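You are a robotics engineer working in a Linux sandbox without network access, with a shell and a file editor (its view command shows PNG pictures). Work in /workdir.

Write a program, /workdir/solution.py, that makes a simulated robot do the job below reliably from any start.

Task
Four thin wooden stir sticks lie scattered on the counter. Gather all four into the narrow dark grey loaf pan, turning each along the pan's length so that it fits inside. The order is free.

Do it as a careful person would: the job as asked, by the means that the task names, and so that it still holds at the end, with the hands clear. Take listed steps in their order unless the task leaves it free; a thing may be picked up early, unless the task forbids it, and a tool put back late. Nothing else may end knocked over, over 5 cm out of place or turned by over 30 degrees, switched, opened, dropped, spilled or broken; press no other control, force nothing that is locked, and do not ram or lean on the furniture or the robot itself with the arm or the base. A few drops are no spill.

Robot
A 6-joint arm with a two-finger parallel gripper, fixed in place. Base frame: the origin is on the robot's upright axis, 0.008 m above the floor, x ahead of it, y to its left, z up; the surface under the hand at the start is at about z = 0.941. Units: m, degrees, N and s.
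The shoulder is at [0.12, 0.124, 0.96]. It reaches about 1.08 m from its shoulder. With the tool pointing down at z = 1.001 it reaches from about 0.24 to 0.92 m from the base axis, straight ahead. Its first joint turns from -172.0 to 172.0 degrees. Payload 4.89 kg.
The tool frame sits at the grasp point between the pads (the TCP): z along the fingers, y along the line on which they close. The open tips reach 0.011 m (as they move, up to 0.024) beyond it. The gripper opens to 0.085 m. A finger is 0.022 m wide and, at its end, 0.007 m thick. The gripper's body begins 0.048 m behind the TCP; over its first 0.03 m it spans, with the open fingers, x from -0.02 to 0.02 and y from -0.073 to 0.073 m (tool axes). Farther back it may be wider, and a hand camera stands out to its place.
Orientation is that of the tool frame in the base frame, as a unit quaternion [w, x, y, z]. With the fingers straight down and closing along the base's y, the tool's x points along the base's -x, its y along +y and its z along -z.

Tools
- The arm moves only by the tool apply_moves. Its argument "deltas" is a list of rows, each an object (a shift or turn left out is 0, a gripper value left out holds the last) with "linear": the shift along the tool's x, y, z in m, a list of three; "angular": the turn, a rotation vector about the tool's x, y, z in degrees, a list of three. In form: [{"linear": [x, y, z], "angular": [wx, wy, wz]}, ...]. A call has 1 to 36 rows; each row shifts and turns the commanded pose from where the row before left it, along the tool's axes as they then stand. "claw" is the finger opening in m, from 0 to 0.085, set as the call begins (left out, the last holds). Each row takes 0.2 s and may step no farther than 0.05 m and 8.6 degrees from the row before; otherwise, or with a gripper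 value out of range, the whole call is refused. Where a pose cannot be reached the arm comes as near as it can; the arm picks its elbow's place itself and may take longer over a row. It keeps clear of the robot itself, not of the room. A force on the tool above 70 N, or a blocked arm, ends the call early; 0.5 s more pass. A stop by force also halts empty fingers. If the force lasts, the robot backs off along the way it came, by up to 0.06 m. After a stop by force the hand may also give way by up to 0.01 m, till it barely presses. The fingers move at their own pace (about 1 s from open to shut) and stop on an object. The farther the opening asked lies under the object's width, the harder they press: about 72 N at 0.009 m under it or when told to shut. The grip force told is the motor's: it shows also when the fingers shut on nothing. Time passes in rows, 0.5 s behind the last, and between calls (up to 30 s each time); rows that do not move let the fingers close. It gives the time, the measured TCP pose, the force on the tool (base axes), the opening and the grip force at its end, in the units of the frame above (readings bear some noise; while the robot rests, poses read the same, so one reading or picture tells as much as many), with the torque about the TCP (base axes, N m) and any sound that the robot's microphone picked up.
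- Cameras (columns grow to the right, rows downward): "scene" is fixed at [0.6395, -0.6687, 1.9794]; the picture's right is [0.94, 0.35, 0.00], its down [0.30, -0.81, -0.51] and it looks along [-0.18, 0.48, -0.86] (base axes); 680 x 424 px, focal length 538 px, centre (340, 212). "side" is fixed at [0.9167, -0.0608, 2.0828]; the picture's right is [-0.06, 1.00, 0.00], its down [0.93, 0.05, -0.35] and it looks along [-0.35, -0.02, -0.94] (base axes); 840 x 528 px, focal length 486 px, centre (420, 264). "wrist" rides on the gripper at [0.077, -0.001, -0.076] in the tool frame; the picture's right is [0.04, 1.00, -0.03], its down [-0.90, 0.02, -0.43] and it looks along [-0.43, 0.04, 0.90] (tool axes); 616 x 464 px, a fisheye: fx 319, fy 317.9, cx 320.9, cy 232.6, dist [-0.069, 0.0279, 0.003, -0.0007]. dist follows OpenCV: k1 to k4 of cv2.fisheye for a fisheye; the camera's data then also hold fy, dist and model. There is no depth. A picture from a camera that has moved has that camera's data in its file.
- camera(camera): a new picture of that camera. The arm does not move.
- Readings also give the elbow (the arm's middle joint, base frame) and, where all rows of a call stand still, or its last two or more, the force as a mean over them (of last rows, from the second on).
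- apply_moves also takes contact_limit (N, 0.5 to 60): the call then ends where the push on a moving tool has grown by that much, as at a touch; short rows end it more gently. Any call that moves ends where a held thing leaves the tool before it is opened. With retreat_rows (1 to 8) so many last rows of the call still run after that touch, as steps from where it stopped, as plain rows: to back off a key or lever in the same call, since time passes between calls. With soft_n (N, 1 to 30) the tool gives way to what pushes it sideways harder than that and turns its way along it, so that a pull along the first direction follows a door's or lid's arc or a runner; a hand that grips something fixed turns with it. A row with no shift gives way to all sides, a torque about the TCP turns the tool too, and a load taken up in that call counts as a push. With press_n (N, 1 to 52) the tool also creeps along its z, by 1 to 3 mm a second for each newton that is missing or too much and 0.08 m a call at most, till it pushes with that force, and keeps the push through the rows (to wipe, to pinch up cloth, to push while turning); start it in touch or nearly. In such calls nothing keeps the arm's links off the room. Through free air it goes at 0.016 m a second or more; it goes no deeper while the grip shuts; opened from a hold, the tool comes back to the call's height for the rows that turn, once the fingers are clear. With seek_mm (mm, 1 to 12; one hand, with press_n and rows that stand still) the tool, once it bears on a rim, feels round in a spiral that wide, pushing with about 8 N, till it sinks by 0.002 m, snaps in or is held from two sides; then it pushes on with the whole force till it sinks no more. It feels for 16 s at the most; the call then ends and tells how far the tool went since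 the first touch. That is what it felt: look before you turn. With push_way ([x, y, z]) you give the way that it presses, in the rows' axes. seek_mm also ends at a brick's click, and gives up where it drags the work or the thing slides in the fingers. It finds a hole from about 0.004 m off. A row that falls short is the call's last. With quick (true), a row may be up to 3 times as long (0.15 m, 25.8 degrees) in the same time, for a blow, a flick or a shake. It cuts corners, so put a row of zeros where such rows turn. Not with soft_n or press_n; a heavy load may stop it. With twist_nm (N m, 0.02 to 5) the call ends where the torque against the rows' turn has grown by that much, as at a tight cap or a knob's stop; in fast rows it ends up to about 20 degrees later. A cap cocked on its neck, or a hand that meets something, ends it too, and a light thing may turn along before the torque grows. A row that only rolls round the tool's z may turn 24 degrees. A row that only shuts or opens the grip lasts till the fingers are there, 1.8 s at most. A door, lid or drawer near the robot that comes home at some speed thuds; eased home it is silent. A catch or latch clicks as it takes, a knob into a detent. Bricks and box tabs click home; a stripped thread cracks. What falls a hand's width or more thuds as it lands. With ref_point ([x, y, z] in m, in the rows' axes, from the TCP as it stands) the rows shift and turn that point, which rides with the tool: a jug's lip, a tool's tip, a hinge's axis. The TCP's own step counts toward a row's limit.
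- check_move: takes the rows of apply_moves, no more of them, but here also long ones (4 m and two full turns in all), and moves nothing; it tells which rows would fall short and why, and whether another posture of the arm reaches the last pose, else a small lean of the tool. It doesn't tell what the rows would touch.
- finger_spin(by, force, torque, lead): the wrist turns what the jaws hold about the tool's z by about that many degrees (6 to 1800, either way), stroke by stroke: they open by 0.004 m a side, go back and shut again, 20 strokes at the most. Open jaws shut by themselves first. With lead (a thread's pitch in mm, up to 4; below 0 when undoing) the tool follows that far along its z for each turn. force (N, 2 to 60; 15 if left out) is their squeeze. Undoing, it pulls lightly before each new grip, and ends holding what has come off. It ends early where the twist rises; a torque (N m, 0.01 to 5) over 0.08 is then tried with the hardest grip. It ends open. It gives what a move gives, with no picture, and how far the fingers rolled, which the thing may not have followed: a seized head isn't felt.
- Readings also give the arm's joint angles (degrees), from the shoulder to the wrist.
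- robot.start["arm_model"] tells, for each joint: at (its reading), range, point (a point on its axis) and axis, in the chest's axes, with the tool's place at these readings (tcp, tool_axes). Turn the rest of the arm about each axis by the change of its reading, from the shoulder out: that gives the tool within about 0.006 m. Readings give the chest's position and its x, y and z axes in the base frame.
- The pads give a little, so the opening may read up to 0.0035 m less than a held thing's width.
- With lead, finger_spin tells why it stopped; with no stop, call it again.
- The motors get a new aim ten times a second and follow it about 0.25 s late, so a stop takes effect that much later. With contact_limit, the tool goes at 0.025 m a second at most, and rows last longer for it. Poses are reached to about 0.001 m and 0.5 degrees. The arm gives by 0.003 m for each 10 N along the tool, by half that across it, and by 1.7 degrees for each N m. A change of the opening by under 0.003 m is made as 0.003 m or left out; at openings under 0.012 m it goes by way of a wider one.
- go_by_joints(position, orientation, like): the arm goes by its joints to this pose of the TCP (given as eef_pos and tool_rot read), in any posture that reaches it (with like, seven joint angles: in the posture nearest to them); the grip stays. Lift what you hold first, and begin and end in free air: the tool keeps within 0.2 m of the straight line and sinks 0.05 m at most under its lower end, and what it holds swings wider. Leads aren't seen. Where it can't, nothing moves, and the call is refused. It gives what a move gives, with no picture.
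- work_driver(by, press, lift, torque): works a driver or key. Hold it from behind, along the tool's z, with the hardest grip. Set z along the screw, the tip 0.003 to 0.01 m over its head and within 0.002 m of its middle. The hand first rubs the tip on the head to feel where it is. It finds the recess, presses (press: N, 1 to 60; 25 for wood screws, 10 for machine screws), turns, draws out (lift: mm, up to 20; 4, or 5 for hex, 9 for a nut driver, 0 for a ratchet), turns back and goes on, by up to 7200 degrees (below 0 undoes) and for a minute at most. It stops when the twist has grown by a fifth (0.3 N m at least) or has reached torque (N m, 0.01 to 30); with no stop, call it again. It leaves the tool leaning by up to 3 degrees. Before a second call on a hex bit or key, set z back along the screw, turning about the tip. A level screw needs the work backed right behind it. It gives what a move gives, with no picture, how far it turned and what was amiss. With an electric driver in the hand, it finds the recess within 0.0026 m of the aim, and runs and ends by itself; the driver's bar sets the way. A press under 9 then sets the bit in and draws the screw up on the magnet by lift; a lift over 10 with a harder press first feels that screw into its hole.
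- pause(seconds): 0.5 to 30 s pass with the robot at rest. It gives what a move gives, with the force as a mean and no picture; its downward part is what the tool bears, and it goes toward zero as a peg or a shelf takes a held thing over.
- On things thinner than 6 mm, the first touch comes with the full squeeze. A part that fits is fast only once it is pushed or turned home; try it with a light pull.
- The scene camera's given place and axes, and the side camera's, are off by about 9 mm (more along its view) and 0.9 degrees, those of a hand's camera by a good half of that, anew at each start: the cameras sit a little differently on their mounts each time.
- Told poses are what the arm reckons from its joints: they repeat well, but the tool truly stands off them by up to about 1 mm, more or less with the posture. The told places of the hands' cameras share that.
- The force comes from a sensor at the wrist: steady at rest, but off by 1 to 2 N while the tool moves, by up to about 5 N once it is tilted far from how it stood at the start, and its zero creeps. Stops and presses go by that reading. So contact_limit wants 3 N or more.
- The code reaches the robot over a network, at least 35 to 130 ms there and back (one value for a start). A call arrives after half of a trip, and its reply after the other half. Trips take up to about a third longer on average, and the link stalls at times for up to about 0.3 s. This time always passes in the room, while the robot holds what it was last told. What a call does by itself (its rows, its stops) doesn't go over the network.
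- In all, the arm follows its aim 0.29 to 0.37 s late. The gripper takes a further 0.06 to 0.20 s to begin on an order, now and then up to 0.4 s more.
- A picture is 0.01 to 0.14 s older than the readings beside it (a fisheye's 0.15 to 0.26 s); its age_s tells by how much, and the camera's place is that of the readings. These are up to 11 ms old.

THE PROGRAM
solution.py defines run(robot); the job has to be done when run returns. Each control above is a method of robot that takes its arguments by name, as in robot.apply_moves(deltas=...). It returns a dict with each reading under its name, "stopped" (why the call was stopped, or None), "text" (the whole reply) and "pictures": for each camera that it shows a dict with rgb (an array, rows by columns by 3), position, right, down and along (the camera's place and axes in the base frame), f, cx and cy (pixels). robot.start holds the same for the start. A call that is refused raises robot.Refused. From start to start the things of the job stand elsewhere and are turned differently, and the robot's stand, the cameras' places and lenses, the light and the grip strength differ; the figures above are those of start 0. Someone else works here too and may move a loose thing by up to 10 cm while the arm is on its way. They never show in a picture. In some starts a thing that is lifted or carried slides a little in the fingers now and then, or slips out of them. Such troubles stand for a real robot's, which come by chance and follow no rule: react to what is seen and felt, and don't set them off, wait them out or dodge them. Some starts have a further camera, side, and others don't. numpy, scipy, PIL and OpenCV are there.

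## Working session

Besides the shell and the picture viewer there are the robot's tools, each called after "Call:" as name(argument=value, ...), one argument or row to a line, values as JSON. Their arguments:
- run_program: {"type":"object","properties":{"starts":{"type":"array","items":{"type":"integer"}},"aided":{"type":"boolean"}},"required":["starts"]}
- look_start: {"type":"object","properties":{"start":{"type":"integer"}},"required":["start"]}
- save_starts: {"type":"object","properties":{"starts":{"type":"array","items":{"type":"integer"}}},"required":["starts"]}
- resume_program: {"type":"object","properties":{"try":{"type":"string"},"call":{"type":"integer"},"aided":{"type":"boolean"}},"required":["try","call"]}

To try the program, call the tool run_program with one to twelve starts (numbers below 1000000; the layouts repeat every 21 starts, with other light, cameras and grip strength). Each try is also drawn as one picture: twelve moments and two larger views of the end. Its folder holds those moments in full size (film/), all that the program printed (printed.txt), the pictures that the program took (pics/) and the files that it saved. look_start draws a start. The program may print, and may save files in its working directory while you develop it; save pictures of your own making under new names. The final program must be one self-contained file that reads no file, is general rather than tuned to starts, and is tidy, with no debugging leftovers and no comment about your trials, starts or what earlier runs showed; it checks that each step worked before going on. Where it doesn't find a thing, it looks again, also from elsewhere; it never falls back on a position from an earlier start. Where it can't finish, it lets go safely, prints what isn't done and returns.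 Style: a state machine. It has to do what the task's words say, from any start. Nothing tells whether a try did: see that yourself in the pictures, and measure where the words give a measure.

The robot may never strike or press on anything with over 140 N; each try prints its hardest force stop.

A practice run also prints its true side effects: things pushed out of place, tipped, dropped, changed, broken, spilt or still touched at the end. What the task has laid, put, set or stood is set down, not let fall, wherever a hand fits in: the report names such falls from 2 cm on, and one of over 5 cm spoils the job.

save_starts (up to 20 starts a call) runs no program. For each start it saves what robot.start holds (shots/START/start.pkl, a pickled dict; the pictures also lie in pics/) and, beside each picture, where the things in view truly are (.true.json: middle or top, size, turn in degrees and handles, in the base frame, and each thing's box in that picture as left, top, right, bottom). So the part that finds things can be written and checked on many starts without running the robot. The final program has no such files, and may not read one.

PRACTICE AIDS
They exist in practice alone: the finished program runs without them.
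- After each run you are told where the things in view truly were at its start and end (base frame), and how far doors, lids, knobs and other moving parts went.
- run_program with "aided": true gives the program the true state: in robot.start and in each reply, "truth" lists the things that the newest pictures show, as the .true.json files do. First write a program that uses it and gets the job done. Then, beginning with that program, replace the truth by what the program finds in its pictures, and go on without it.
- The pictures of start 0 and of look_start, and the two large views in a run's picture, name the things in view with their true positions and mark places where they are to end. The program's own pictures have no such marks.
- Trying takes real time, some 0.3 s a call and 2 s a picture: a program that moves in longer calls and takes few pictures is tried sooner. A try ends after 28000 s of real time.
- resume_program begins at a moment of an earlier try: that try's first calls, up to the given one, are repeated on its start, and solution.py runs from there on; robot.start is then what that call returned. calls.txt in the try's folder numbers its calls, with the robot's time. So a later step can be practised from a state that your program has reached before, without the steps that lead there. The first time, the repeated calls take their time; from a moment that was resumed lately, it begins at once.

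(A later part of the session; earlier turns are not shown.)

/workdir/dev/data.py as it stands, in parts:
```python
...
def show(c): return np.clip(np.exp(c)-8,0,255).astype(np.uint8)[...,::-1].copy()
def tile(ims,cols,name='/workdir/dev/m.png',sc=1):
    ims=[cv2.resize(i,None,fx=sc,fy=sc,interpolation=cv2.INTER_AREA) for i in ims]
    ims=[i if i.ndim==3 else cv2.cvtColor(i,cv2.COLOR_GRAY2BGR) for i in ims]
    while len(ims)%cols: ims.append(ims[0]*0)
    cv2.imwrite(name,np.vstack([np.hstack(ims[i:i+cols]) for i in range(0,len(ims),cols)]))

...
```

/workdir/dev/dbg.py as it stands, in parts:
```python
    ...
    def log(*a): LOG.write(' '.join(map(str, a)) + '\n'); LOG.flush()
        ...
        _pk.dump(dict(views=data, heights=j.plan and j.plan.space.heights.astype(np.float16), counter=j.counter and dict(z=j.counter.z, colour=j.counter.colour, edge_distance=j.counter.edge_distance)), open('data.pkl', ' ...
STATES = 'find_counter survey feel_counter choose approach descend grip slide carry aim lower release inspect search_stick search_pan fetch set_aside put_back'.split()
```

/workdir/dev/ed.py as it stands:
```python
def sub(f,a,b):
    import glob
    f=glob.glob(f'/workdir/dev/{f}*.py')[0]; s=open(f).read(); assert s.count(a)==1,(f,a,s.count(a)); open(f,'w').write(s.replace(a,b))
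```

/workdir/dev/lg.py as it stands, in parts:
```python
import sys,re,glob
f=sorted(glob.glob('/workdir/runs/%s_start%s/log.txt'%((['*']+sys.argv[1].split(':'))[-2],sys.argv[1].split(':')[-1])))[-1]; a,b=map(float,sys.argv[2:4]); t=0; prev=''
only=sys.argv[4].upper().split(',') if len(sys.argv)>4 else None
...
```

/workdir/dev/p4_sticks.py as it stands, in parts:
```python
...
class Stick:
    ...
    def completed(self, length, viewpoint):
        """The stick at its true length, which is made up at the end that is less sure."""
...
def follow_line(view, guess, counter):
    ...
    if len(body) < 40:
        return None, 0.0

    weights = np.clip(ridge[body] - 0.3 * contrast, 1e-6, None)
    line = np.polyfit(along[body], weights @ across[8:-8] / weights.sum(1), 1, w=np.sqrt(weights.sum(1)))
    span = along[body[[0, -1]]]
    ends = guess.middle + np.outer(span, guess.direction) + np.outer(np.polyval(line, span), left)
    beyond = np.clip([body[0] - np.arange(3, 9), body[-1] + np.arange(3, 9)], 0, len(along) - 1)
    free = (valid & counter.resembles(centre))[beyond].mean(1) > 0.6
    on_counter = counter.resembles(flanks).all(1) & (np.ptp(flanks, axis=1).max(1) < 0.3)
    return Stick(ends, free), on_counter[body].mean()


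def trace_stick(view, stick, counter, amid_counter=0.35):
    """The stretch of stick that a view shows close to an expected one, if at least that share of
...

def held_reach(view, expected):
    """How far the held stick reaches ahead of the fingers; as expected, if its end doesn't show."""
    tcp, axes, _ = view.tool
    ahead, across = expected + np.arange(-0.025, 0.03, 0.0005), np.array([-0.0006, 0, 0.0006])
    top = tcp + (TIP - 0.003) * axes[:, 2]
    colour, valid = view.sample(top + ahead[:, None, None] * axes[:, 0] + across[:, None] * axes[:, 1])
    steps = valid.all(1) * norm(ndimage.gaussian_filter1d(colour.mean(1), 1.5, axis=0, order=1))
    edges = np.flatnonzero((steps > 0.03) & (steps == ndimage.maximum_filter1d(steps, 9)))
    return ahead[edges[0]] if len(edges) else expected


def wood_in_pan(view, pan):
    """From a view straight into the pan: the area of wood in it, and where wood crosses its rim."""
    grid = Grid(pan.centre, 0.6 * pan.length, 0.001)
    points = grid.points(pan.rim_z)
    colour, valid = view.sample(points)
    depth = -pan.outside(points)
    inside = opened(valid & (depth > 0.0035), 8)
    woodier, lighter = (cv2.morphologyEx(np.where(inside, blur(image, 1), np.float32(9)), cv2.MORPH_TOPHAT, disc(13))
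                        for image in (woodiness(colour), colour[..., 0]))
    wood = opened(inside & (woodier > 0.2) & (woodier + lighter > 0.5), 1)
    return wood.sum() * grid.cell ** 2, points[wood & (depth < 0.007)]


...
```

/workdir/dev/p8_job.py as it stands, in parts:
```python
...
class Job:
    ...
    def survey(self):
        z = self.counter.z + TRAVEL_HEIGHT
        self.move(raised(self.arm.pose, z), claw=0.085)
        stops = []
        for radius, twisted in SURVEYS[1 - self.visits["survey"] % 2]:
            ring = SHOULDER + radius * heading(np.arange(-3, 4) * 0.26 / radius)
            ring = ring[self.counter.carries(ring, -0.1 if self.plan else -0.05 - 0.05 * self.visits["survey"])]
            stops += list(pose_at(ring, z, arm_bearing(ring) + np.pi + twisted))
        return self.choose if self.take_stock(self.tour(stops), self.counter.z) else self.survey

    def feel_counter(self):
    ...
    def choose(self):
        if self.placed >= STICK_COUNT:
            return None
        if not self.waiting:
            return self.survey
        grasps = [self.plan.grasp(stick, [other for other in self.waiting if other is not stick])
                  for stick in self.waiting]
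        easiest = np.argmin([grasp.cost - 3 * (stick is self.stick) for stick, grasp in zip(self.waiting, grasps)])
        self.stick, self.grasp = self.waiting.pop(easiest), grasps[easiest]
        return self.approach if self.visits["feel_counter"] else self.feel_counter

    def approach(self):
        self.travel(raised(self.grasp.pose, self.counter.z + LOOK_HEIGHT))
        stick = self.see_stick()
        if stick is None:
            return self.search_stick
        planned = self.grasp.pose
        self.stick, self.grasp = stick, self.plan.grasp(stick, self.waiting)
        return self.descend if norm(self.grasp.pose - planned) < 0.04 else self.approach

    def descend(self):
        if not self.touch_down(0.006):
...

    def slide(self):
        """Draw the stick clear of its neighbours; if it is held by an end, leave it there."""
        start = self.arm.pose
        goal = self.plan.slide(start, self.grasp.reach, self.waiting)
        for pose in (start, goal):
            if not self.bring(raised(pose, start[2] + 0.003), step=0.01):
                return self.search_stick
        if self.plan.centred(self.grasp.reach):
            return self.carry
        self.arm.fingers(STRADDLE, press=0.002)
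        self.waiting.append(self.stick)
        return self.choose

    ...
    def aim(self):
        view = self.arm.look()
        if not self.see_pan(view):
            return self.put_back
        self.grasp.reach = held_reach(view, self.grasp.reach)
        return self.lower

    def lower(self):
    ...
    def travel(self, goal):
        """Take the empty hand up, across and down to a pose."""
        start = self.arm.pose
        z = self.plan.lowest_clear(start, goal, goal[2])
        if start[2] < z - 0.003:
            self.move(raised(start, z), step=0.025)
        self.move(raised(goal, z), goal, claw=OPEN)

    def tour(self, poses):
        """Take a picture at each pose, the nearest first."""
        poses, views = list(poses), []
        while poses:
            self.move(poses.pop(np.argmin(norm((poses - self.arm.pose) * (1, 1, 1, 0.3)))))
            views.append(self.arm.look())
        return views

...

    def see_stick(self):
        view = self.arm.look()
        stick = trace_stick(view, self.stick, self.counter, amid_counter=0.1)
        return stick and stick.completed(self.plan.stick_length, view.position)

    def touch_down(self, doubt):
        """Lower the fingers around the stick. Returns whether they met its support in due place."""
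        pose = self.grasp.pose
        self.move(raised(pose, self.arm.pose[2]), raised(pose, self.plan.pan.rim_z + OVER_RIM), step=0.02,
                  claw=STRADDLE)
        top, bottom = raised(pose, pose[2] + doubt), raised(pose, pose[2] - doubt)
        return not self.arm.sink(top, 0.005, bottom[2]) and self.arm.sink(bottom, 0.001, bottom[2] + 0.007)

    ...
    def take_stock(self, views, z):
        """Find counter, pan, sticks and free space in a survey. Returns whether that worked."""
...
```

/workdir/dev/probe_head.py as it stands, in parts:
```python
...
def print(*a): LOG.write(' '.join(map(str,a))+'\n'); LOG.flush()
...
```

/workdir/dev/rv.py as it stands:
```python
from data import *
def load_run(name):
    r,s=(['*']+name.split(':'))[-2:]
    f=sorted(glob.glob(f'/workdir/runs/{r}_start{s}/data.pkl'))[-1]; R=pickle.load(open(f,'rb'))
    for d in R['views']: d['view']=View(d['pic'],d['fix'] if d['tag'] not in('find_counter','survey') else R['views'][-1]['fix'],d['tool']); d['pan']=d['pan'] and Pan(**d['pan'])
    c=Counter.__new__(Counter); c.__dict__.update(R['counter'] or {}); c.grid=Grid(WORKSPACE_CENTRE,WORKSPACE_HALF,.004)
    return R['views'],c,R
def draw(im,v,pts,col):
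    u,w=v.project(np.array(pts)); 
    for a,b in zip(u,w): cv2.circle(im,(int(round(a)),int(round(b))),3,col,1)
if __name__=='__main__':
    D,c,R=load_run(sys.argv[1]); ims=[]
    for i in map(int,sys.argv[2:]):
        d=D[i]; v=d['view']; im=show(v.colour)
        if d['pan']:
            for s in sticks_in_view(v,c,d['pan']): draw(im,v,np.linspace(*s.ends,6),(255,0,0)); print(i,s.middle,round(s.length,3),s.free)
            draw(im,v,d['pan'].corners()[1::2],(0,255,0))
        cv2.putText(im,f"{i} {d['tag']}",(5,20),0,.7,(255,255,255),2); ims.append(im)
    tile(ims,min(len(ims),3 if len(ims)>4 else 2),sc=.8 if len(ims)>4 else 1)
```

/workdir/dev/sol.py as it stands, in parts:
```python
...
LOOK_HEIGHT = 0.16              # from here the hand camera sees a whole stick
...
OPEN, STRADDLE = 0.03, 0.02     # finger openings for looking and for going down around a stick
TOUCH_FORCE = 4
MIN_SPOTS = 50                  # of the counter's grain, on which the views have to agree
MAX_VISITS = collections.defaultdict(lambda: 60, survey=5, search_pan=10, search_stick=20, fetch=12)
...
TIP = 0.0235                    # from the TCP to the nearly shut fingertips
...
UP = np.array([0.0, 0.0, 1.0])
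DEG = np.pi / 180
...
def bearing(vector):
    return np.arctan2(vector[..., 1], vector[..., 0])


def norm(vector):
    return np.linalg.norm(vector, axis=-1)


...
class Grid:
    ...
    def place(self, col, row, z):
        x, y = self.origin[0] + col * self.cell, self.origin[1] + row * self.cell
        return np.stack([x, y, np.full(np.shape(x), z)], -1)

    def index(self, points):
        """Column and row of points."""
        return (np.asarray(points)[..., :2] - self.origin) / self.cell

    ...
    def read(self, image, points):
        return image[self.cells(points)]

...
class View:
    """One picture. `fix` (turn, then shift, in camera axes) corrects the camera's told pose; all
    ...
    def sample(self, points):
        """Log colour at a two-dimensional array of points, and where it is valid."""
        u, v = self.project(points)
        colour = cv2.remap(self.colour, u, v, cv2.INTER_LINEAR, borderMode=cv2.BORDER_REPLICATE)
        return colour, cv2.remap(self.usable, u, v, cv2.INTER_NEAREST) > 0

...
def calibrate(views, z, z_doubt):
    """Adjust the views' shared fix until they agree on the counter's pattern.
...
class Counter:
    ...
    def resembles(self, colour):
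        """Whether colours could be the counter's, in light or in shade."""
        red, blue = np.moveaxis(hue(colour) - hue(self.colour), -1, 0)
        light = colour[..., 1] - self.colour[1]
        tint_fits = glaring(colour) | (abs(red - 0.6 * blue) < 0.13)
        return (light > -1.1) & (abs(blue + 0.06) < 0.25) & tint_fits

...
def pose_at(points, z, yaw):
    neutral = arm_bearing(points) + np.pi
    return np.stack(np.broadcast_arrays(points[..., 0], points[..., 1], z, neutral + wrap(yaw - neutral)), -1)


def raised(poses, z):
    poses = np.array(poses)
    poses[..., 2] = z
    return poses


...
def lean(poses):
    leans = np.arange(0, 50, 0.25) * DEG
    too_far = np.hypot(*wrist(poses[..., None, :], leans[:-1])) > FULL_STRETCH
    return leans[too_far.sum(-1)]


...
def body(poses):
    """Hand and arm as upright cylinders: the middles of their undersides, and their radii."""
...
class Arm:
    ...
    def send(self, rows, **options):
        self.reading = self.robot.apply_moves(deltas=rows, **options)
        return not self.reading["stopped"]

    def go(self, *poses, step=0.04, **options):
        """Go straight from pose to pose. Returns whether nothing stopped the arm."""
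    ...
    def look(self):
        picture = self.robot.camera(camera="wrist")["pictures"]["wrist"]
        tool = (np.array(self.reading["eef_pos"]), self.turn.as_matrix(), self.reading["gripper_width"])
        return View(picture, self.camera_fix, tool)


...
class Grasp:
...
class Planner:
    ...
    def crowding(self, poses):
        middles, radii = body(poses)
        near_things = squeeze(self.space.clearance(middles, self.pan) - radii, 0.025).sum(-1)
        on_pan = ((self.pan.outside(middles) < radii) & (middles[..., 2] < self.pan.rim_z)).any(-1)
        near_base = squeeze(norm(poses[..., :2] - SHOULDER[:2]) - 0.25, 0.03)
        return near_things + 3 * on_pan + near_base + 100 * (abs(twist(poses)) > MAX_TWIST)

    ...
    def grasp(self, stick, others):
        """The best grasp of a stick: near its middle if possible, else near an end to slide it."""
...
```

View /workdir/dev/m.png

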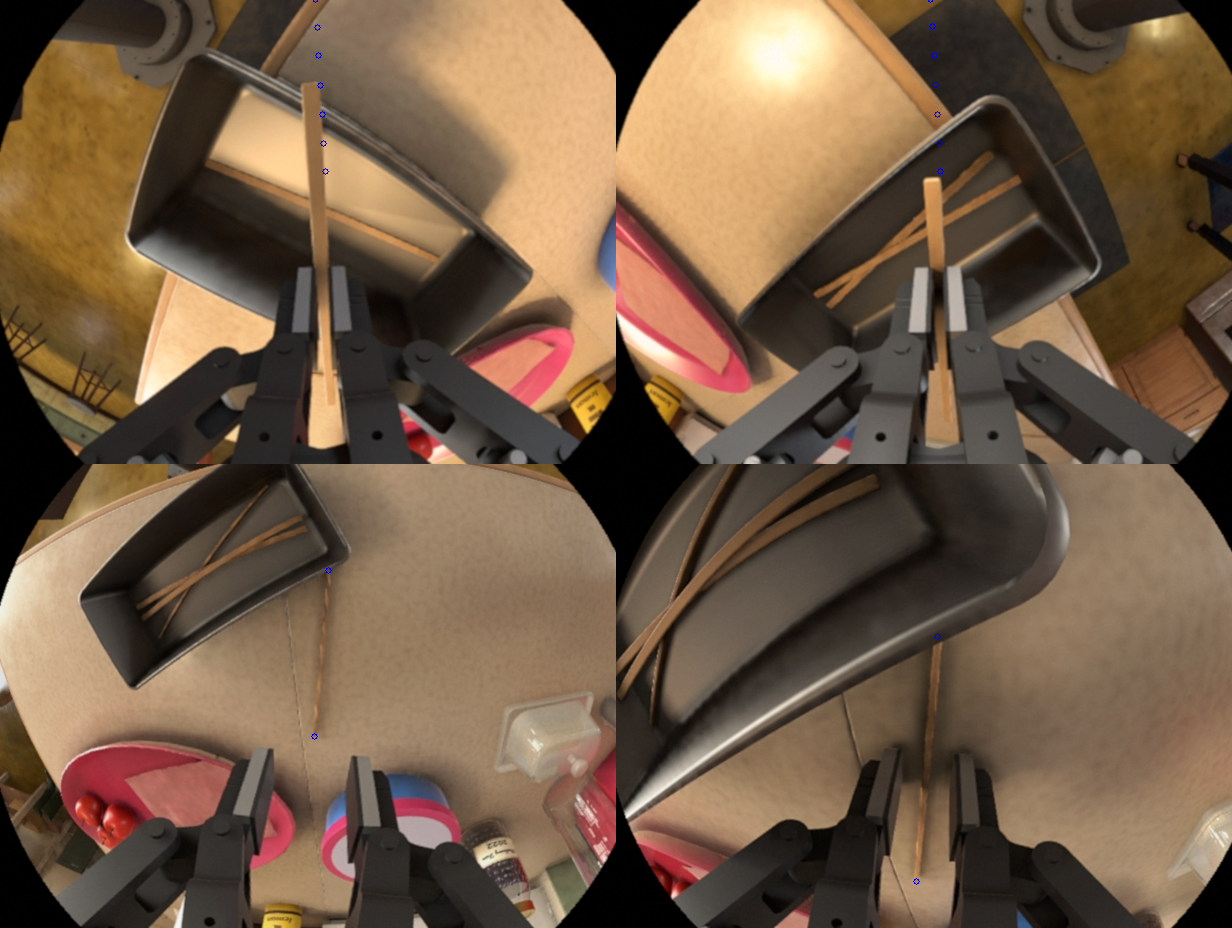

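```bash
cd /workdir/dev && python - <<'E'
from ed import sub
s=open('p4_sticks.py').read(); a=s.index('def held_reach'); b=s.index('def wood_in_pan')
s=s[:a]+'''def held_reach(view, expected):
    """How far the held stick reaches ahead of the fingers; as expected, if its end doesn't show."""
    tcp, axes, opening = view.tool
    cell = 0.0005
    ahead, across = np.arange(0.02, expected + 0.03, cell), np.arange(-24, 25) * cell
    top = tcp + (TIP - 0.003) * axes[:, 2]
    colour, valid = view.sample(top + ahead[:, None, None] * axes[:, 0] + across[:, None] * axes[:, 1])
    lengthwise, sideways = (valid * norm(ndimage.gaussian_filter(colour, (1.5, 1, 0), order))
                            for order in ((1, 0, 0), (0, 1, 0)))
    half = round(opening / 2 / cell)
    flanked = np.sqrt(np.roll(sideways, half, 1) * np.roll(sideways, -half, 1))
    middle = 14 + np.median(flanked[ahead < expected - 0.005, 14:-14], 0).argmax()
    steps = lengthwise[:, middle] * (ahead > max(expected - 0.025, 0.03))
    edges = np.flatnonzero((steps > 0.03) & (steps == ndimage.maximum_filter1d(steps, 9)))
    if len(edges) and np.median(flanked[edges[0] - 12:edges[0] - 2, middle - 2:middle + 3].max(1)) > 0.025:
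        return ahead[edges[0]]
    return expected


'''+s[b:]
open('p4_sticks.py','w').write(s)
sub('p4','''    free = (valid & counter.resembles(centre))[beyond].mean(1) > 0.6
''','''    continues = abs(centre[beyond, None] - flanks[body[[6, -7]], None]).max(-1).min(-1) < 0.25
    free = ((valid & counter.resembles(centre))[beyond] & continues).mean(1) > 0.6
''')
sub('p7','''    def slide(self''','''    def rake(self, stick, others):
        """How best to draw a stick sideways, with the fingertips behind it or else on it, to where
        it can be gripped. Returns that as a grasp, and the pose to draw it to."""
        behind, along, side, flip = (a.reshape(-1, 1) for a in np.meshgrid(
            (0.019, 0, -0.006), np.linspace(-0.06, 0.06, 7), (-1, 1), (0, np.pi)))
        left = np.cross(UP, stick.direction)
        poses = pose_at(stick.middle + along * stick.direction - behind * side * left,
                        self.space.counter.z, bearing(left) + flip.ravel())
        goals = poses + RAKE_WAY * side * np.r_[left, 0]
        to_right, to_left = (self.grasp(Stick(stick.ends + s * RAKE_WAY * left, stick.free), others).cost
                             for s in (-1, 1))
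        costs = (np.where(side > 0, to_left, to_right) + 10 * abs(along)).ravel()
        costs += (self.crowding(poses) + self.crowding(goals) + (behind.ravel() <= 0) * (0.5 + lean(poses) / DEG)
                  + sum(norm(poses - failed) < 0.01 for failed in self.failed_grasps))
        best = costs.argmin()
        return Grasp(poses[best], 0, costs[best]), goals[best]

    def slide(self''')
sub('p1','TOUCH_FORCE = 4\n','RAKE_WAY = 0.045\nTOUCH_FORCE = 4                 # newtons\n')
sub('p8','''        return self.descend if norm(self.grasp.pose - planned) < 0.04 else self.approach

''','''        if self.grasp.cost > 3 + self.plan.rake(stick, self.waiting)[0].cost:
            return self.rake
        return self.descend if norm(self.grasp.pose - planned) < 0.04 else self.approach

    def rake(self):
        """The stick lies too far out or too close to something: draw it to a better place."""
        self.grasp, goal = self.plan.rake(self.stick, self.waiting)
        self.plan.failed_grasps.append(self.grasp.pose)     # in case it has to be done again
        self.travel(raised(self.grasp.pose, self.counter.z + LOOK_HEIGHT))
        if not self.touch_down(0.007):
            return self.inspect
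        start = self.arm.pose
        self.arm.send([{"linear": [0, 0, 0.0007]}])
        self.arm.go(raised(goal, start[2] - 0.0007 - 0.011 * lean(start)), step=0.005, contact_limit=15)
        return self.search_stick

''')
sub('p8','''        stick = self.see_stick()
        moved = stick is not None and stick.free.any() and norm(stick.middle - self.stick.middle) > 0.012
        return self.approach if moved else self.grip
''','''        return self.grip
''')
sub('p8','''        stick = self.see_stick()
        if stick is None:
            return self.search_stick
        planned = self.grasp.pose
''','''        view = self.arm.look()
        stick = trace_stick(view, self.stick, self.counter, amid_counter=0.1)
        if stick is None:
            return self.search_stick
        stick, planned = stick.completed(self.plan.stick_length, view.position), self.grasp.pose
''')
s=open('p8_job.py').read(); a=s.index('    def see_stick'); b=s.index('    def touch_down'); open('p8_job.py','w').write(s[:a]+s[b:])
sub('p8','''        return self.choose if self.take_stock(self.tour(stops), self.counter.z) else self.survey
''','''        views = self.tour(stops) + ([] if self.plan else self.counter.views)
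        return self.choose if self.take_stock(views, self.counter.z) else self.survey
''')
E
sed -i 's/fetch set_aside/rake fetch set_aside/' dbg.py
cat > t_held3.py <<'E'
from rv import *
import re
ims=[]
for f in sorted(sum((glob.glob(f'/workdir/runs/{r}_*') for r in sys.argv[1:]),[])):
    name=f.split('/')[-1].replace('_start',':'); D,c,R=load_run(name); T=open(f+'/log.txt').read(); o=[]
    if name<'016':
        fix=np.zeros(6); n=[d['tag'] for d in D].index('approach'); calibrate([View(d['pic'],fix,d['tool']) for d in D[:n]],c.z,1e-4)
    for e,i in re.findall(r'reach ([\d.]+) cost[^\n]*\nAIM\n   pic (\d+)',T):
        v=D[int(i)]['view']; e=float(e)
        if name<'016': v.fix=fix
        m=held_reach(v,e); o.append('-' if m==e else '%.1f'%((m-e)*1e3))
        if m==e or abs(m-e)>.004:
            im=show(v.colour); tcp,ax,_=v.tool; draw(im,v,[tcp+(TIP-.003)*ax[:,2]+e*ax[:,0]],(255,0,0)); draw(im,v,[tcp+(TIP-.003)*ax[:,2]+m*ax[:,0]],(0,0,255)); im=im[:300,230:410].copy(); cv2.putText(im,name,(5,290),0,.6,(255,255,255),2); ims.append(im)
    print(name,*o,end=' | ')
if ims: tile(ims[:16],8)
E
python t_held3.py 014 015; echo; python t_st.py survey | grep -v "ok ok ok ok"; python t_st.py over | grep -v "ok ok ok ok" | cut -c1-100
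```

```text
014:42 2.1 0.8 0.3 0.9 | 014:47 1.2 -0.5 -0.2 0.8 | 014:55 -1.2 -1.1 -0.7 -0.1 0.3 -0.2 0.3 -0.2 -0.7 -0.2 -1.2 -0.2 | 014:56 0.0 0.5 -16.5 -1.0 | 014:59 0.7 1.7 1.3 0.4 | 015:43 1.5 1.0 1.0 0.2 1.0 | 015:45 1.6 0.1 -0.1 -0.4 | 015:46 3.3 1.3 1.3 0.3 | 015:48 0.3 2.0 1.5 12.8 | 015:49 1.3 0.8 0.3 0.8 | 015:50 0.6 0.1 -0.4 1.6 | 015:51 0.2 0.2 -0.3 0.0 | 015:55 0.3 -0.1 -0.1 - | 
1 0.5s ok [-1 -1|-3] ok ok
3 0.6s [4 -3?|0] ok ok ok
8 0.5s ok ok ok [0 4|1]
13 0.5s [4 -4|-2] ok ok ok
14 0.5s [5 0|-0] ok ok ok
19 0.6s ok [4? 0?|-2] ok ok
0 ok FALSE(0.44,-0.34 L0.07) ; ok ; ok ; ok ; ok ; ok
1 ok ; ok ; ok ; ok FALSE(0.93,0.18 L0.07) ; [-1 11|-1]
2 ok ; ok ; ok ; ok
3 ok ; [0 5?|-0] ; [-79? -1|1] ; [-1 -65?|1] ; ok ; ok FALSE(0.55,-0.06 L0.19)
4 ok ; ok ; ok ; ok
5 ok ; ok ; ok ; ok ; ok ; ok
6 ok ; ok ; ok ; ok
8 ok ; ok ; ok ; ok ; ok
9 ok ; ok ; ok ; ok ; ok ; ok
10 ok ; ok ; ok ; ok ; ok
12 ok ; ok ; ok ; ok ; ok
13 ok ; ok ; ok ; ok ; ok ; ok ; ok ; ok
14 ok ; [-38? -1|-1] ; ok ; ok
16 ok ; ok ; ok ; ok ; ok ; ok
17 ok ; ok ; ok ; ok ; [-1 -29?|1]
19 ok ; ok ; ok ; ok ; ok ; ok
```

View /workdir/dev/m.png

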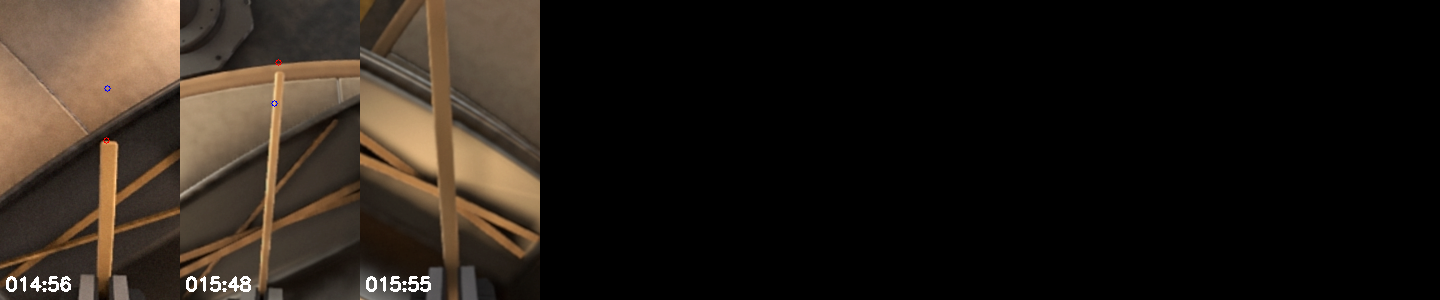

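```bash
cd /workdir/dev && ls && cat mk.sh && ./mk.sh && wc -l ../solution.py && cat p1_*.py p2_*.py p3_*.py
```

```text
aided1.py
cal0.npy
cal1.npy
cal10.npy
cal12.npy
cal13.npy
cal14.npy
cal16.npy
cal17.npy
cal19.npy
cal2.npy
cal3.npy
cal4.npy
cal5.npy
cal6.npy
cal8.npy
cal9.npy
cmp.py
data.py
dbg.py
ed.py
hand.py
inhand.py
lg.py
m.png
m0.png
m12.png
m18.png
m2.png
m6.png
mk.sh
mont.py
p1_geom.py
p2_counter.py
p3_pan.py
p4_sticks.py
p5_space.py
p6_arm.py
p7_plan.py
p8_job.py
probe_head.py
rv.py
slips.py
sol.py
spots0.npy
spots1.npy
spots10.npy
spots12.npy
spots13.npy
spots14.npy
spots16.npy
spots17.npy
spots19.npy
spots2.npy
spots3.npy
spots4.npy
spots5.npy
spots6.npy
spots8.npy
spots9.npy
sumgrip.py
t_bare.py
t_c1.py
t_c2.py
t_cal.py
t_fp.py
t_held.py
t_held2.py
t_held3.py
t_look.py
t_ncc.py
t_ncc2.py
t_pan.py
t_pan2.py
t_pan3.py
t_pan4.py
t_plan.py
t_rim.py
t_sp.py
t_st.py
t_st2.py
tile.py
x_deep.py
x_grip.py
#!/bin/bash
# mk.sh [final|hookfile]
cd /workdir/dev; python -c "import data" || exit 1
if [ "$1" = final ]; then cp sol.py ../solution.py; else cat sol.py dbg.py $1 > ../solution.py; fi; wc -l ../solution.py
1364 ../solution.py
1364 ../solution.py
"""Gather the four stir sticks into the loaf pan.

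The hand camera surveys the counter and calibrates itself on its texture. From these pictures the
program finds the sticks, the pan and the free space. A state machine then takes one stick after
the other, and checks each step by a picture or by the grip before it goes on.
Lengths are in metres, angles in radians, places in the base frame.
"""
import collections
import itertools
from dataclasses import dataclass
from functools import cached_property

import cv2
import numpy as np
from scipy import ndimage, optimize
from scipy.spatial.transform import Rotation

STICK_COUNT = 4
STICK_LENGTHS = (0.15, 0.24)    # shortest and longest stick that is believed
STICK_SLENDERNESS = 0.031       # width over length
STICK_TOP = 0.002               # height of a lying stick's outline over the counter

PAN_LENGTHS = (0.195, 0.21, 0.225, 0.24)
PAN_WIDTH, PAN_HEIGHT = 0.5, 0.318      # as shares of the length at the rim
PAN_FLOOR, PAN_MOUTH = 0.893, 0.971     # inner length at the floor and at the rim, likewise
RIM_GLEAM = 0.0017              # the rim's bright lip makes the pan look smaller by this
PAN_SUPPORT = 0.45              # share of the rim that has to show where it is expected

WORKSPACE_CENTRE, WORKSPACE_HALF = (0.4, 0.0), 0.9
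TRAVEL_HEIGHT = 0.35            # fingertips over the counter, above what stands on it
LOOK_HEIGHT = 0.16              # from here the hand camera sees a whole stick
OVER_RIM = 0.018                # a carried stick passes the pan's rim by this
OPEN, STRADDLE = 0.03, 0.02     # finger openings for looking and for going down around a stick
RAKE_WAY = 0.045
TOUCH_FORCE = 4                 # newtons
MIN_SPOTS = 50                  # of the counter's grain, on which the views have to agree
MAX_VISITS = collections.defaultdict(lambda: 60, survey=5, search_pan=10, search_stick=20, fetch=12)

SHOULDER = np.array([0.06, 0.0, 0.96])      # where the first two joints' axes meet
UPPER_ARM, FOREARM, FULL_STRETCH = 0.425, 0.392, 0.81
WRIST_SIDE, WRIST_BACK, WRIST_UP = 0.134, 0.1, 0.2655     # forearm's end from the fingertips
TIP = 0.0235                    # from the TCP to the nearly shut fingertips
CAMERA_AHEAD = 0.077
# The hand as upright cylinders: ahead, sideways, underside over the fingertips, radius.
HAND = np.array([(0, side * y, z, radius) for side in (-1, 1)
                 for y, z, radius in ((0.006, 0, 0.012), (0.016, 0.025, 0.014), (0.024, 0.045, 0.02),
                                      (0.043, 0.072, 0.022))]
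                + [(0, 0, 0.08, 0.045), (-0.04, 0, 0.085, 0.022), (0.055, 0, 0.085, 0.027),
                   (0.088, 0, 0.085, 0.027)])

UP = np.array([0.0, 0.0, 1.0])
DEG = np.pi / 180
MAX_TWIST = 160 * DEG           # of the last joint
# Rings of viewpoints (distance from the shoulder, twist); a repeated survey takes the other set.
SURVEYS = (((0.4, 0), (0.7, 110 * DEG)), ((0.48, -60 * DEG), (0.76, -120 * DEG)))


# ---------------------------------------------------------------- geometry

def wrap(angle, period=2 * np.pi):
    return (angle + period / 2) % period - period / 2


def heading(angle):
    """Level unit vector(s) of that direction."""
    return np.stack([np.cos(angle), np.sin(angle), np.zeros_like(angle, dtype=float)], -1)


def bearing(vector):
    return np.arctan2(vector[..., 1], vector[..., 0])


def norm(vector):
    return np.linalg.norm(vector, axis=-1)


def unit(vector):
    return vector / norm(vector)[..., None]


def at_height(point, z):
    return np.array([point[0], point[1], z])


def disc(radius):
    size = 2 * int(round(radius)) + 1
    return cv2.getStructuringElement(cv2.MORPH_ELLIPSE, (size, size))


def grow(mask, radius):
    return cv2.dilate(mask.astype(np.uint8), disc(radius)) > 0


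def shrink(mask, radius):
    return cv2.erode(mask.astype(np.uint8), disc(radius)) > 0


def opened(mask, radius):
    return grow(shrink(mask, radius), radius)


def closed(mask, radius):
    return shrink(grow(mask, radius), radius)


def blur(image, sigma):
    return cv2.GaussianBlur(image.astype(np.float32), (0, 0), sigma)


def depth_within(mask, grid):
    """Distance of each cell from the mask's border, negative outside the mask."""
    inside, outside = (cv2.distanceTransform(m.astype(np.uint8), cv2.DIST_L2, 5) for m in (mask, ~mask))
    return grid.cell * np.clip(inside - outside, -grid.size, grid.size)


class Grid:
    """A level square raster: columns run along x, rows along y."""

    def __init__(self, centre, half, cell):
        self.cell = cell
        self.size = int(round(2 * half / cell))
        self.origin = np.asarray(centre[:2], float) - half

    def points(self, z):
        rows, cols = np.indices((self.size, self.size))
        return self.place(cols, rows, z)

    def place(self, col, row, z):
        x, y = self.origin[0] + col * self.cell, self.origin[1] + row * self.cell
        return np.stack([x, y, np.full(np.shape(x), z)], -1)

    def index(self, points):
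        """Column and row of points."""
        return (np.asarray(points)[..., :2] - self.origin) / self.cell

    def cells(self, points):
        """Rows and columns of the cells nearest to points."""
        index = np.clip(self.index(points).round().astype(int), 0, self.size - 1)
        return index[..., 1], index[..., 0]

    def read(self, image, points):
        return image[self.cells(points)]

    def hull(self, points):
        """Mask of the convex hull of points."""
        mask = np.zeros((self.size, self.size), np.uint8)
        cv2.fillConvexPoly(mask, cv2.convexHull(self.index(points).round().astype(np.int32)), 1)
        return mask > 0


# ---------------------------------------------------------------- cameras

class View:
    """One picture. `fix` (turn, then shift, in camera axes) corrects the camera's told pose; all
    views of a camera share that array. `tool` is the tool's pose and opening for the hand camera."""

    def __init__(self, picture, fix, tool=None):
        self.data = picture
        self.fix = fix
        self.tool = tool
        self.told_position = np.array(picture["position"], float)
        self.told_axes = np.column_stack([picture[k] for k in ("right", "down", "along")])
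        self.colour = np.log(np.asarray(picture["rgb"], np.float32) + 8)

    @property
    def position(self):
        return self.told_position + self.told_axes @ self.fix[3:]

    @property
    def axes(self):
        return self.told_axes @ Rotation.from_rotvec(self.fix[:3]).as_matrix()

    def project(self, points):
        lens = self.data
        x, y, z = np.moveaxis(((points - self.position) @ self.axes).astype(np.float32), -1, 0)
        if lens.get("model") == "fisheye":
            radius = np.hypot(x, y) + 1e-9
            angle = np.arctan2(radius, z)
            k1, k2, k3, k4 = map(float, lens["dist"])
            a2 = angle * angle
            scale = angle * (1 + a2 * (k1 + a2 * (k2 + a2 * (k3 + a2 * k4)))) / radius
        else:
            scale = 1 / np.maximum(z, 1e-3)
        return (np.float32(lens["cx"] + lens["f"] * scale * x),
                np.float32(lens["cy"] + lens.get("fy", lens["f"]) * scale * y))

    @cached_property
    def usable(self):
        """Pixels that show the room, not the lens's dark corners or the fingers."""
        height, width = self.colour.shape[:2]
        if self.tool is None:
            return np.ones((height, width), np.uint8)
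        mask = np.zeros((height, width), np.uint8)
        cv2.circle(mask, (int(self.data["cx"]), int(self.data["cy"])), int(0.49 * width), 1, -1)
        tcp, axes, opening = self.tool
        gap = opening / 2
        tip = TIP - 0.013 * (opening / 0.085) ** 2.5
        # Cross-sections along a finger: half its width, inner y, outer y, z.
        sections = [(0.012, gap - 0.0005, gap + 0.009, tip + 0.001),
                    (0.013, gap - 0.0005, gap + 0.018, tip - 0.034),
                    (0.02, gap - 0.0005, gap + 0.034, tip - 0.044),
                    (0.021, 0.004, 0.08, -0.075)]
        parts = [[(sx * x, side * y, z) for x, *ys, z in pair for y in ys for sx in (-1, 1)]
                 for side in (-1, 1) for pair in zip(sections, sections[1:])]
        parts.append(list(itertools.product((-0.04, 0.022), (-0.04, 0.04), (-0.062, -0.08))))
        for corners in parts:
            pixels = np.column_stack(self.project(tcp + np.array(corners) @ axes.T))
            cv2.fillConvexPoly(mask, cv2.convexHull(pixels.round().astype(np.int32)), 0)
        return mask

    def sample(self, points):
        """Log colour at a two-dimensional array of points, and where it is valid."""
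        u, v = self.project(points)
        colour = cv2.remap(self.colour, u, v, cv2.INTER_LINEAR, borderMode=cv2.BORDER_REPLICATE)
        return colour, cv2.remap(self.usable, u, v, cv2.INTER_NEAREST) > 0

    def steepness(self, points):
        """How fast the picture's colour changes where it shows the points, per pixel."""
        smooth = blur(self.colour, 1.3)
        slopes = [cv2.Sobel(smooth, cv2.CV_32F, *order, scale=1 / 8) for order in ((1, 0), (0, 1))]
        steepest = cv2.dilate(np.hypot(*slopes).max(-1), disc(1))
        return cv2.remap(steepest, *self.project(points), cv2.INTER_LINEAR, borderValue=1)

    def cast(self, points, z):
        """Where the sight lines through points meet the height z."""
        rays = points - self.position
        return self.position + rays * (z - self.position[2]) / rays[..., 2:]


def texture(view, grid, z):
    """The fine pattern that a view shows on a level, at even contrast."""
    points = grid.points(z)
    colour, valid = view.sample(points)
    grey = colour.mean(-1)
    detail = blur(grey, 0.9) - blur(grey, 2.5)
    valid = shrink(valid, 2) & (unit(view.position - points)[..., 2] > 0.45)
    return valid * detail / np.sqrt(blur(detail ** 2, 2) + 3e-6), valid


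def counter_level(views):
    """Height of the level on which neighbouring views agree best."""
    grid = Grid(np.mean([view.position + 0.4 * view.axes[:, 2] for view in views], 0), 0.35, 0.003)
    levels = min(view.position[2] for view in views) - np.arange(0.25, 0.75, 0.006)
    scores = []
    for z in levels:
        pairs = itertools.pairwise(texture(view, grid, z) for view in views)
        scores.append(sum((a * b).sum() / ((in_a & in_b).sum() + 2000) for (a, in_a), (b, in_b) in pairs))
    return levels[np.argmax(scores - ndimage.uniform_filter1d(scores, 15))]


def match_patches(views, grid, z, reach):
    """Spots whose pattern shows in two views, with both views' numbers and rays (camera axes)."""
    half = 16
    maps = [texture(view, grid, z) for view in views]
    spots = range(half + reach, grid.size - half - reach, 24)
    matches = []
    for row, col in itertools.product(spots, spots):
        patch = np.s_[row - half:row + half, col - half:col + half]
        around = np.s_[row - half - reach:row + half + reach, col - half - reach:col + half + reach]
        spot = grid.place(col, row, z)
        seeing = [i for i, (_, valid) in enumerate(maps) if valid[patch].all()]
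        seeing = sorted(seeing, key=lambda i: norm(views[i].position - spot))[:4]
        for i, j in itertools.combinations(seeing, 2):
            score = cv2.matchTemplate(maps[j][0][around], maps[i][0][patch], cv2.TM_CCOEFF_NORMED)
            _, best, _, (x, y) = cv2.minMaxLoc(score)
            if best < 0.35 or not (0 < x < 2 * reach and 0 < y < 2 * reach):
                continue
            shift = [(a - c) / (2 * (a - 2 * b + c) - 1e-9)
                     for a, b, c in (score[y, x - 1:x + 2], score[y - 1:y + 2, x])]
            cv2.circle(score, (x, y), 3, 0, -1)
            if score.max() < 0.8 * best:
                other = grid.place(col + x - reach + shift[0], row + y - reach + shift[1], z)
                matches.append((spot, i, (spot - views[i].position) @ views[i].axes,
                                j, (other - views[j].position) @ views[j].axes))
    return matches


def calibrate(views, z, z_doubt):
    """Adjust the views' shared fix until they agree on the counter's pattern.
    Returns the counter's height and the spots on which they agree."""
    grid = Grid(WORKSPACE_CENTRE, WORKSPACE_HALF, 0.002)
    fix = views[0].fix
    prior = np.r_[np.zeros(6), z]
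    doubt = np.array([0.6 * DEG] * 3 + [0.004] * 3 + [z_doubt])
    unknowns, agreeing = np.r_[fix, z], np.zeros((0, 3))
    for reach in (16, 5):
        matches = match_patches(views, grid, unknowns[6], reach)
        if len(matches) < 20:
            break
        places, first, first_rays, second, second_rays = map(np.array, zip(*matches))

        def misses(guess):
            fix[:] = guess[:6]
            origins = np.array([view.position for view in views])
            axes = np.array([view.axes for view in views])
            spots = []
            for index, rays in ((first, first_rays), (second, second_rays)):
                rays = np.einsum("nij,nj->ni", axes[index], rays)
                spots.append(origins[index] + rays * (guess[6] - origins[index, 2:]) / rays[:, 2:])
            return (spots[0] - spots[1])[:, :2]

        for tolerance in (0.02, 0.008, 0.003, 0.0015, 0.001, 0.001):
            weight = 1 / (1 + (norm(misses(unknowns))[:, None] / tolerance) ** 2) / (2 * tolerance)
            unknowns = optimize.least_squares(
                lambda guess: np.r_[(weight * misses(guess)).ravel(), (guess - prior) / doubt],
                unknowns, x_scale=0.005).x
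        agreeing = places[norm(misses(unknowns)) < 0.0015]
    return unknowns[6], agreeing


# ---------------------------------------------------------------- the counter

def hue(colour):
    """Red over green and green over blue, which light and shade hardly change."""
    return colour[..., :2] - colour[..., 1:]


def woodiness(colour):
    """Red over blue: highest on the sticks, lower on the counter, lowest on the pan."""
    return colour[..., 0] - colour[..., 2]


def glaring(colour):
    return colour[..., 0] > np.log(240)


class Counter:
    """The counter's height, colour and extent, and where each view shows it bare."""

    def __init__(self, z, views, spots):
        self.z = z
        self.views = views
        self.grid = Grid(WORKSPACE_CENTRE, WORKSPACE_HALF, 0.004)
        samples = [view.sample(spots[None]) for view in views]
        colours = np.concatenate([colour[valid] for colour, valid in samples])
        red, blue = np.median(hue(colours), 0)
        self.colour = np.median(colours[:, 1]) + np.array([red, 0, -blue])
        self.bare_in_view = self.find_bare(spots)
        labels = ndimage.label(closed(np.any(self.bare_in_view, 0), 3))[0]
        areas = np.bincount(labels.ravel(), labels.ravel() > 0)
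        self.bare = (areas > 0.15 * areas.max())[labels]
        self.edge_distance = depth_within(grow(self.grid.hull(self.grid.points(z)[self.bare]), 1), self.grid)

    def resembles(self, colour):
        """Whether colours could be the counter's, in light or in shade."""
        red, blue = np.moveaxis(hue(colour) - hue(self.colour), -1, 0)
        light = colour[..., 1] - self.colour[1]
        tint_fits = glaring(colour) | (abs(red - 0.6 * blue) < 0.13)
        return (light > -1.1) & (abs(blue + 0.06) < 0.25) & tint_fits

    def darkness(self, colour):
        """From -1 for the counter's brightness to 1 for colours that are far darker."""
        return np.clip((self.colour.max() - colour.max(-1)) / 0.4 - 1.2, -1, 1)

    def find_bare(self, spots):
        """A view shows bare counter where it is plain, the colour fits, and another view shows
        the same grain. Glare hides the grain, but counts if it lies amid bare counter."""
        fine = Grid(WORKSPACE_CENTRE, WORKSPACE_HALF, self.grid.cell / 2)
        grains = [texture(view, fine, self.z)[0] for view in self.views]
        samples = [view.sample(self.grid.points(self.z)) for view in self.views]
        noise = max(0.02, 2.5 * np.percentile([view.steepness(spots[None]) for view in self.views], 30))
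        plains = [valid & self.resembles(colour) & (view.steepness(self.grid.points(self.z)) < noise)
                  for view, (colour, valid) in zip(self.views, samples)]
        agreement = np.zeros((len(grains), self.grid.size, self.grid.size), np.float32)
        for i, j in itertools.combinations(range(len(grains)), 2):
            both = plains[i] & plains[j]
            shared = blur(both * cv2.pyrDown(grains[i] * grains[j]), 5) / np.sqrt(blur(both, 5) + 0.05)
            agreement[[i, j]] = np.maximum(agreement[[i, j]], shared)
        masks = []
        for (colour, _), plain, shared in zip(samples, plains, agreement):
            possible = opened(plain & ((shared > 0.2) | grow(glaring(colour), 2)), 2)
            masks.append(ndimage.binary_propagation(shrink(possible & (shared > 0.33), 3), mask=possible))
        return masks

    def carries(self, points, margin=0.0):
        """Whether points lie over the counter, farther than the margin from its edge."""
        return self.grid.read(self.edge_distance, points) > margin


# ---------------------------------------------------------------- the pan

@dataclass
class Pan:
    centre: np.ndarray          # on the counter
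    angle: float
    length: float

    @property
    def rim_z(self):
        return self.centre[2] + PAN_HEIGHT * self.length

    @property
    def axes(self):
        return np.array([heading(self.angle), heading(self.angle + np.pi / 2), UP])

    @property
    def half_size(self):
        return self.length / 2 * np.array([1, PAN_WIDTH])

    def outside(self, points):
        """How far points lie outside the rim, seen from above; negative within."""
        return (abs((points - self.centre) @ self.axes[:2].T) - self.half_size).max(-1)

    def corners(self):
        box = itertools.product((-0.5, 0.5), (-PAN_WIDTH / 2, PAN_WIDTH / 2), (0, PAN_HEIGHT))
        return self.centre + self.length * np.array(list(box)) @ self.axes

    def rim_pieces(self):
        """Middles and outward normals of short straight pieces of the rim."""
        sides = [(x, s * PAN_WIDTH / 2, PAN_HEIGHT, 0, s, 0)
                 for s in (-1, 1) for x in np.linspace(-0.4, 0.4, 9)]
        ends = [(s / 2, y, PAN_HEIGHT, s, 0, 0) for s in (-1, 1) for y in np.linspace(-0.16, 0.16, 5)]
        middles, normals = np.hsplit(np.array(sides + ends), 2)
        return self.centre + (self.length * middles - RIM_GLEAM * normals) @ self.axes, normals @ self.axes


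def rim_edges(view, pan, reach):
    """For the rim pieces that stand against the background in a view: the spots where dark grey
    turns to a light or warm colour, the pieces' normals, and whether there is such an edge at all."""
    middles, normals = pan.rim_pieces()
    offsets = np.arange(-reach - 0.003, reach + 0.0031, 0.0005)
    sideways = np.linspace(-0.006, 0.006, 7)[:, None] * np.cross(normals, UP)[:, None]
    points = (middles[:, None] + sideways)[:, :, None] + offsets[:, None] * normals[:, None, None]
    colour, valid = view.sample(points.reshape(-1, len(offsets), 3))
    light = (np.exp(colour.max(-1) / 2) + 6 * woodiness(colour)).reshape(points.shape[:3]).mean(1)
    valid = shrink(valid, 3).reshape(points.shape[:3])[:, 3]
    rise = valid * ndimage.gaussian_filter1d(light, 2, axis=1, order=1)
    rise *= np.exp(-(offsets / reach) ** 2) * (abs(offsets) <= reach)
    shown = valid[:, len(offsets) // 2] & ((unit(view.position - middles) * normals).sum(-1) < 0.18)
    spots = middles + offsets[rise.argmax(1), None] * normals
    return spots[shown], normals[shown], rise.max(1)[shown] > 0.15


def fit_pan(views, pan, reaches, resize=False):
    """Fit a pan to the rim edges near it. Returns it and, for its right side, its ends and its
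    left side, the share of the rim that backs it (NaN where no view shows that part)."""
    for reach in reaches:
        spots, normals, found = map(np.concatenate, zip(*(rim_edges(v, pan, reach) for v in views)))
        radius = abs(normals @ pan.axes[:2].T) @ pan.half_size
        gaps = ((spots - pan.centre) * normals).sum(-1) - radius + RIM_GLEAM
        lever = np.cross(spots - pan.centre, normals)[:, 2]
        effect = np.column_stack([normals[:, :2], lever / pan.length, resize * radius / pan.length])
        change = np.zeros(4)
        for tolerance in np.maximum(reach * np.array([1, 0.5, 0.3, 0.3]), 0.003):
            weighted = effect.T * found / (1 + ((gaps - effect @ change) / tolerance) ** 2) ** 2
            change = np.linalg.solve(weighted @ effect + 0.1 * np.eye(4), weighted @ gaps)
        pan = Pan(pan.centre + at_height(change, 0), pan.angle + change[2] / pan.length,
                  pan.length + change[3])
    backing = found & (abs(gaps - effect @ change) < 0.0035)
    side = np.round(normals @ pan.axes[1])
    return pan, np.array([backing[side == s].mean() if (side == s).sum() > 2 else np.nan for s in (-1, 0, 1)])


def follow_pan(view, pan):
    """The pan as a view shows it, if it is still about where it was."""
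    pan, support = fit_pan([view], pan, (0.008, 0.004))
    right, ends, left = support > PAN_SUPPORT
    return pan if ends and (right or left) and not (support <= PAN_SUPPORT).any() else None


def find_pan(views, counter, length=None):
    """Look for a dark rectangle on the counter whose rim fits the pan's shape."""
    grid = Grid(WORKSPACE_CENTRE, WORKSPACE_HALF, 0.006)
    points = grid.points(counter.z + PAN_HEIGHT * PAN_LENGTHS[0])
    votes, weights = 0, 0.01
    for view in views:
        colour, valid = view.sample(points)
        weight = valid * unit(view.position - points)[..., 2] ** 4
        votes += weight * counter.darkness(colour)
        weights += weight
    darkness = (votes / weights * counter.carries(points)).astype(np.float32)

    guesses = []
    stencil = Grid((0, 0), 0.165, grid.cell).points(0)
    for size, angle in itertools.product([length] if length else PAN_LENGTHS, np.arange(0, 180, 10) * DEG):
        outside = Pan(np.zeros(3), angle, size).outside(stencil)
        body, border = outside < 0, (outside > 0) & (outside < 0.025)
        score = cv2.filter2D(darkness, -1, body / body.sum() - 0.6 * border / border.sum())
        _, best, _, cell = cv2.minMaxLoc(score)
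        guesses.append((best, Pan(grid.place(*cell, counter.z), angle, size)))
    guesses.sort(key=lambda guess: -guess[0])
    fits = [fit_pan(views, guess, (0.03, 0.02, 0.01, 0.005, 0.004), resize=not length)
            for _, guess in guesses[:6]]
    fits = [(pan, support) for pan, support in fits if (support > PAN_SUPPORT).all()]
    return max(fits, key=lambda fit: fit[1].sum())[0] if fits else None
```

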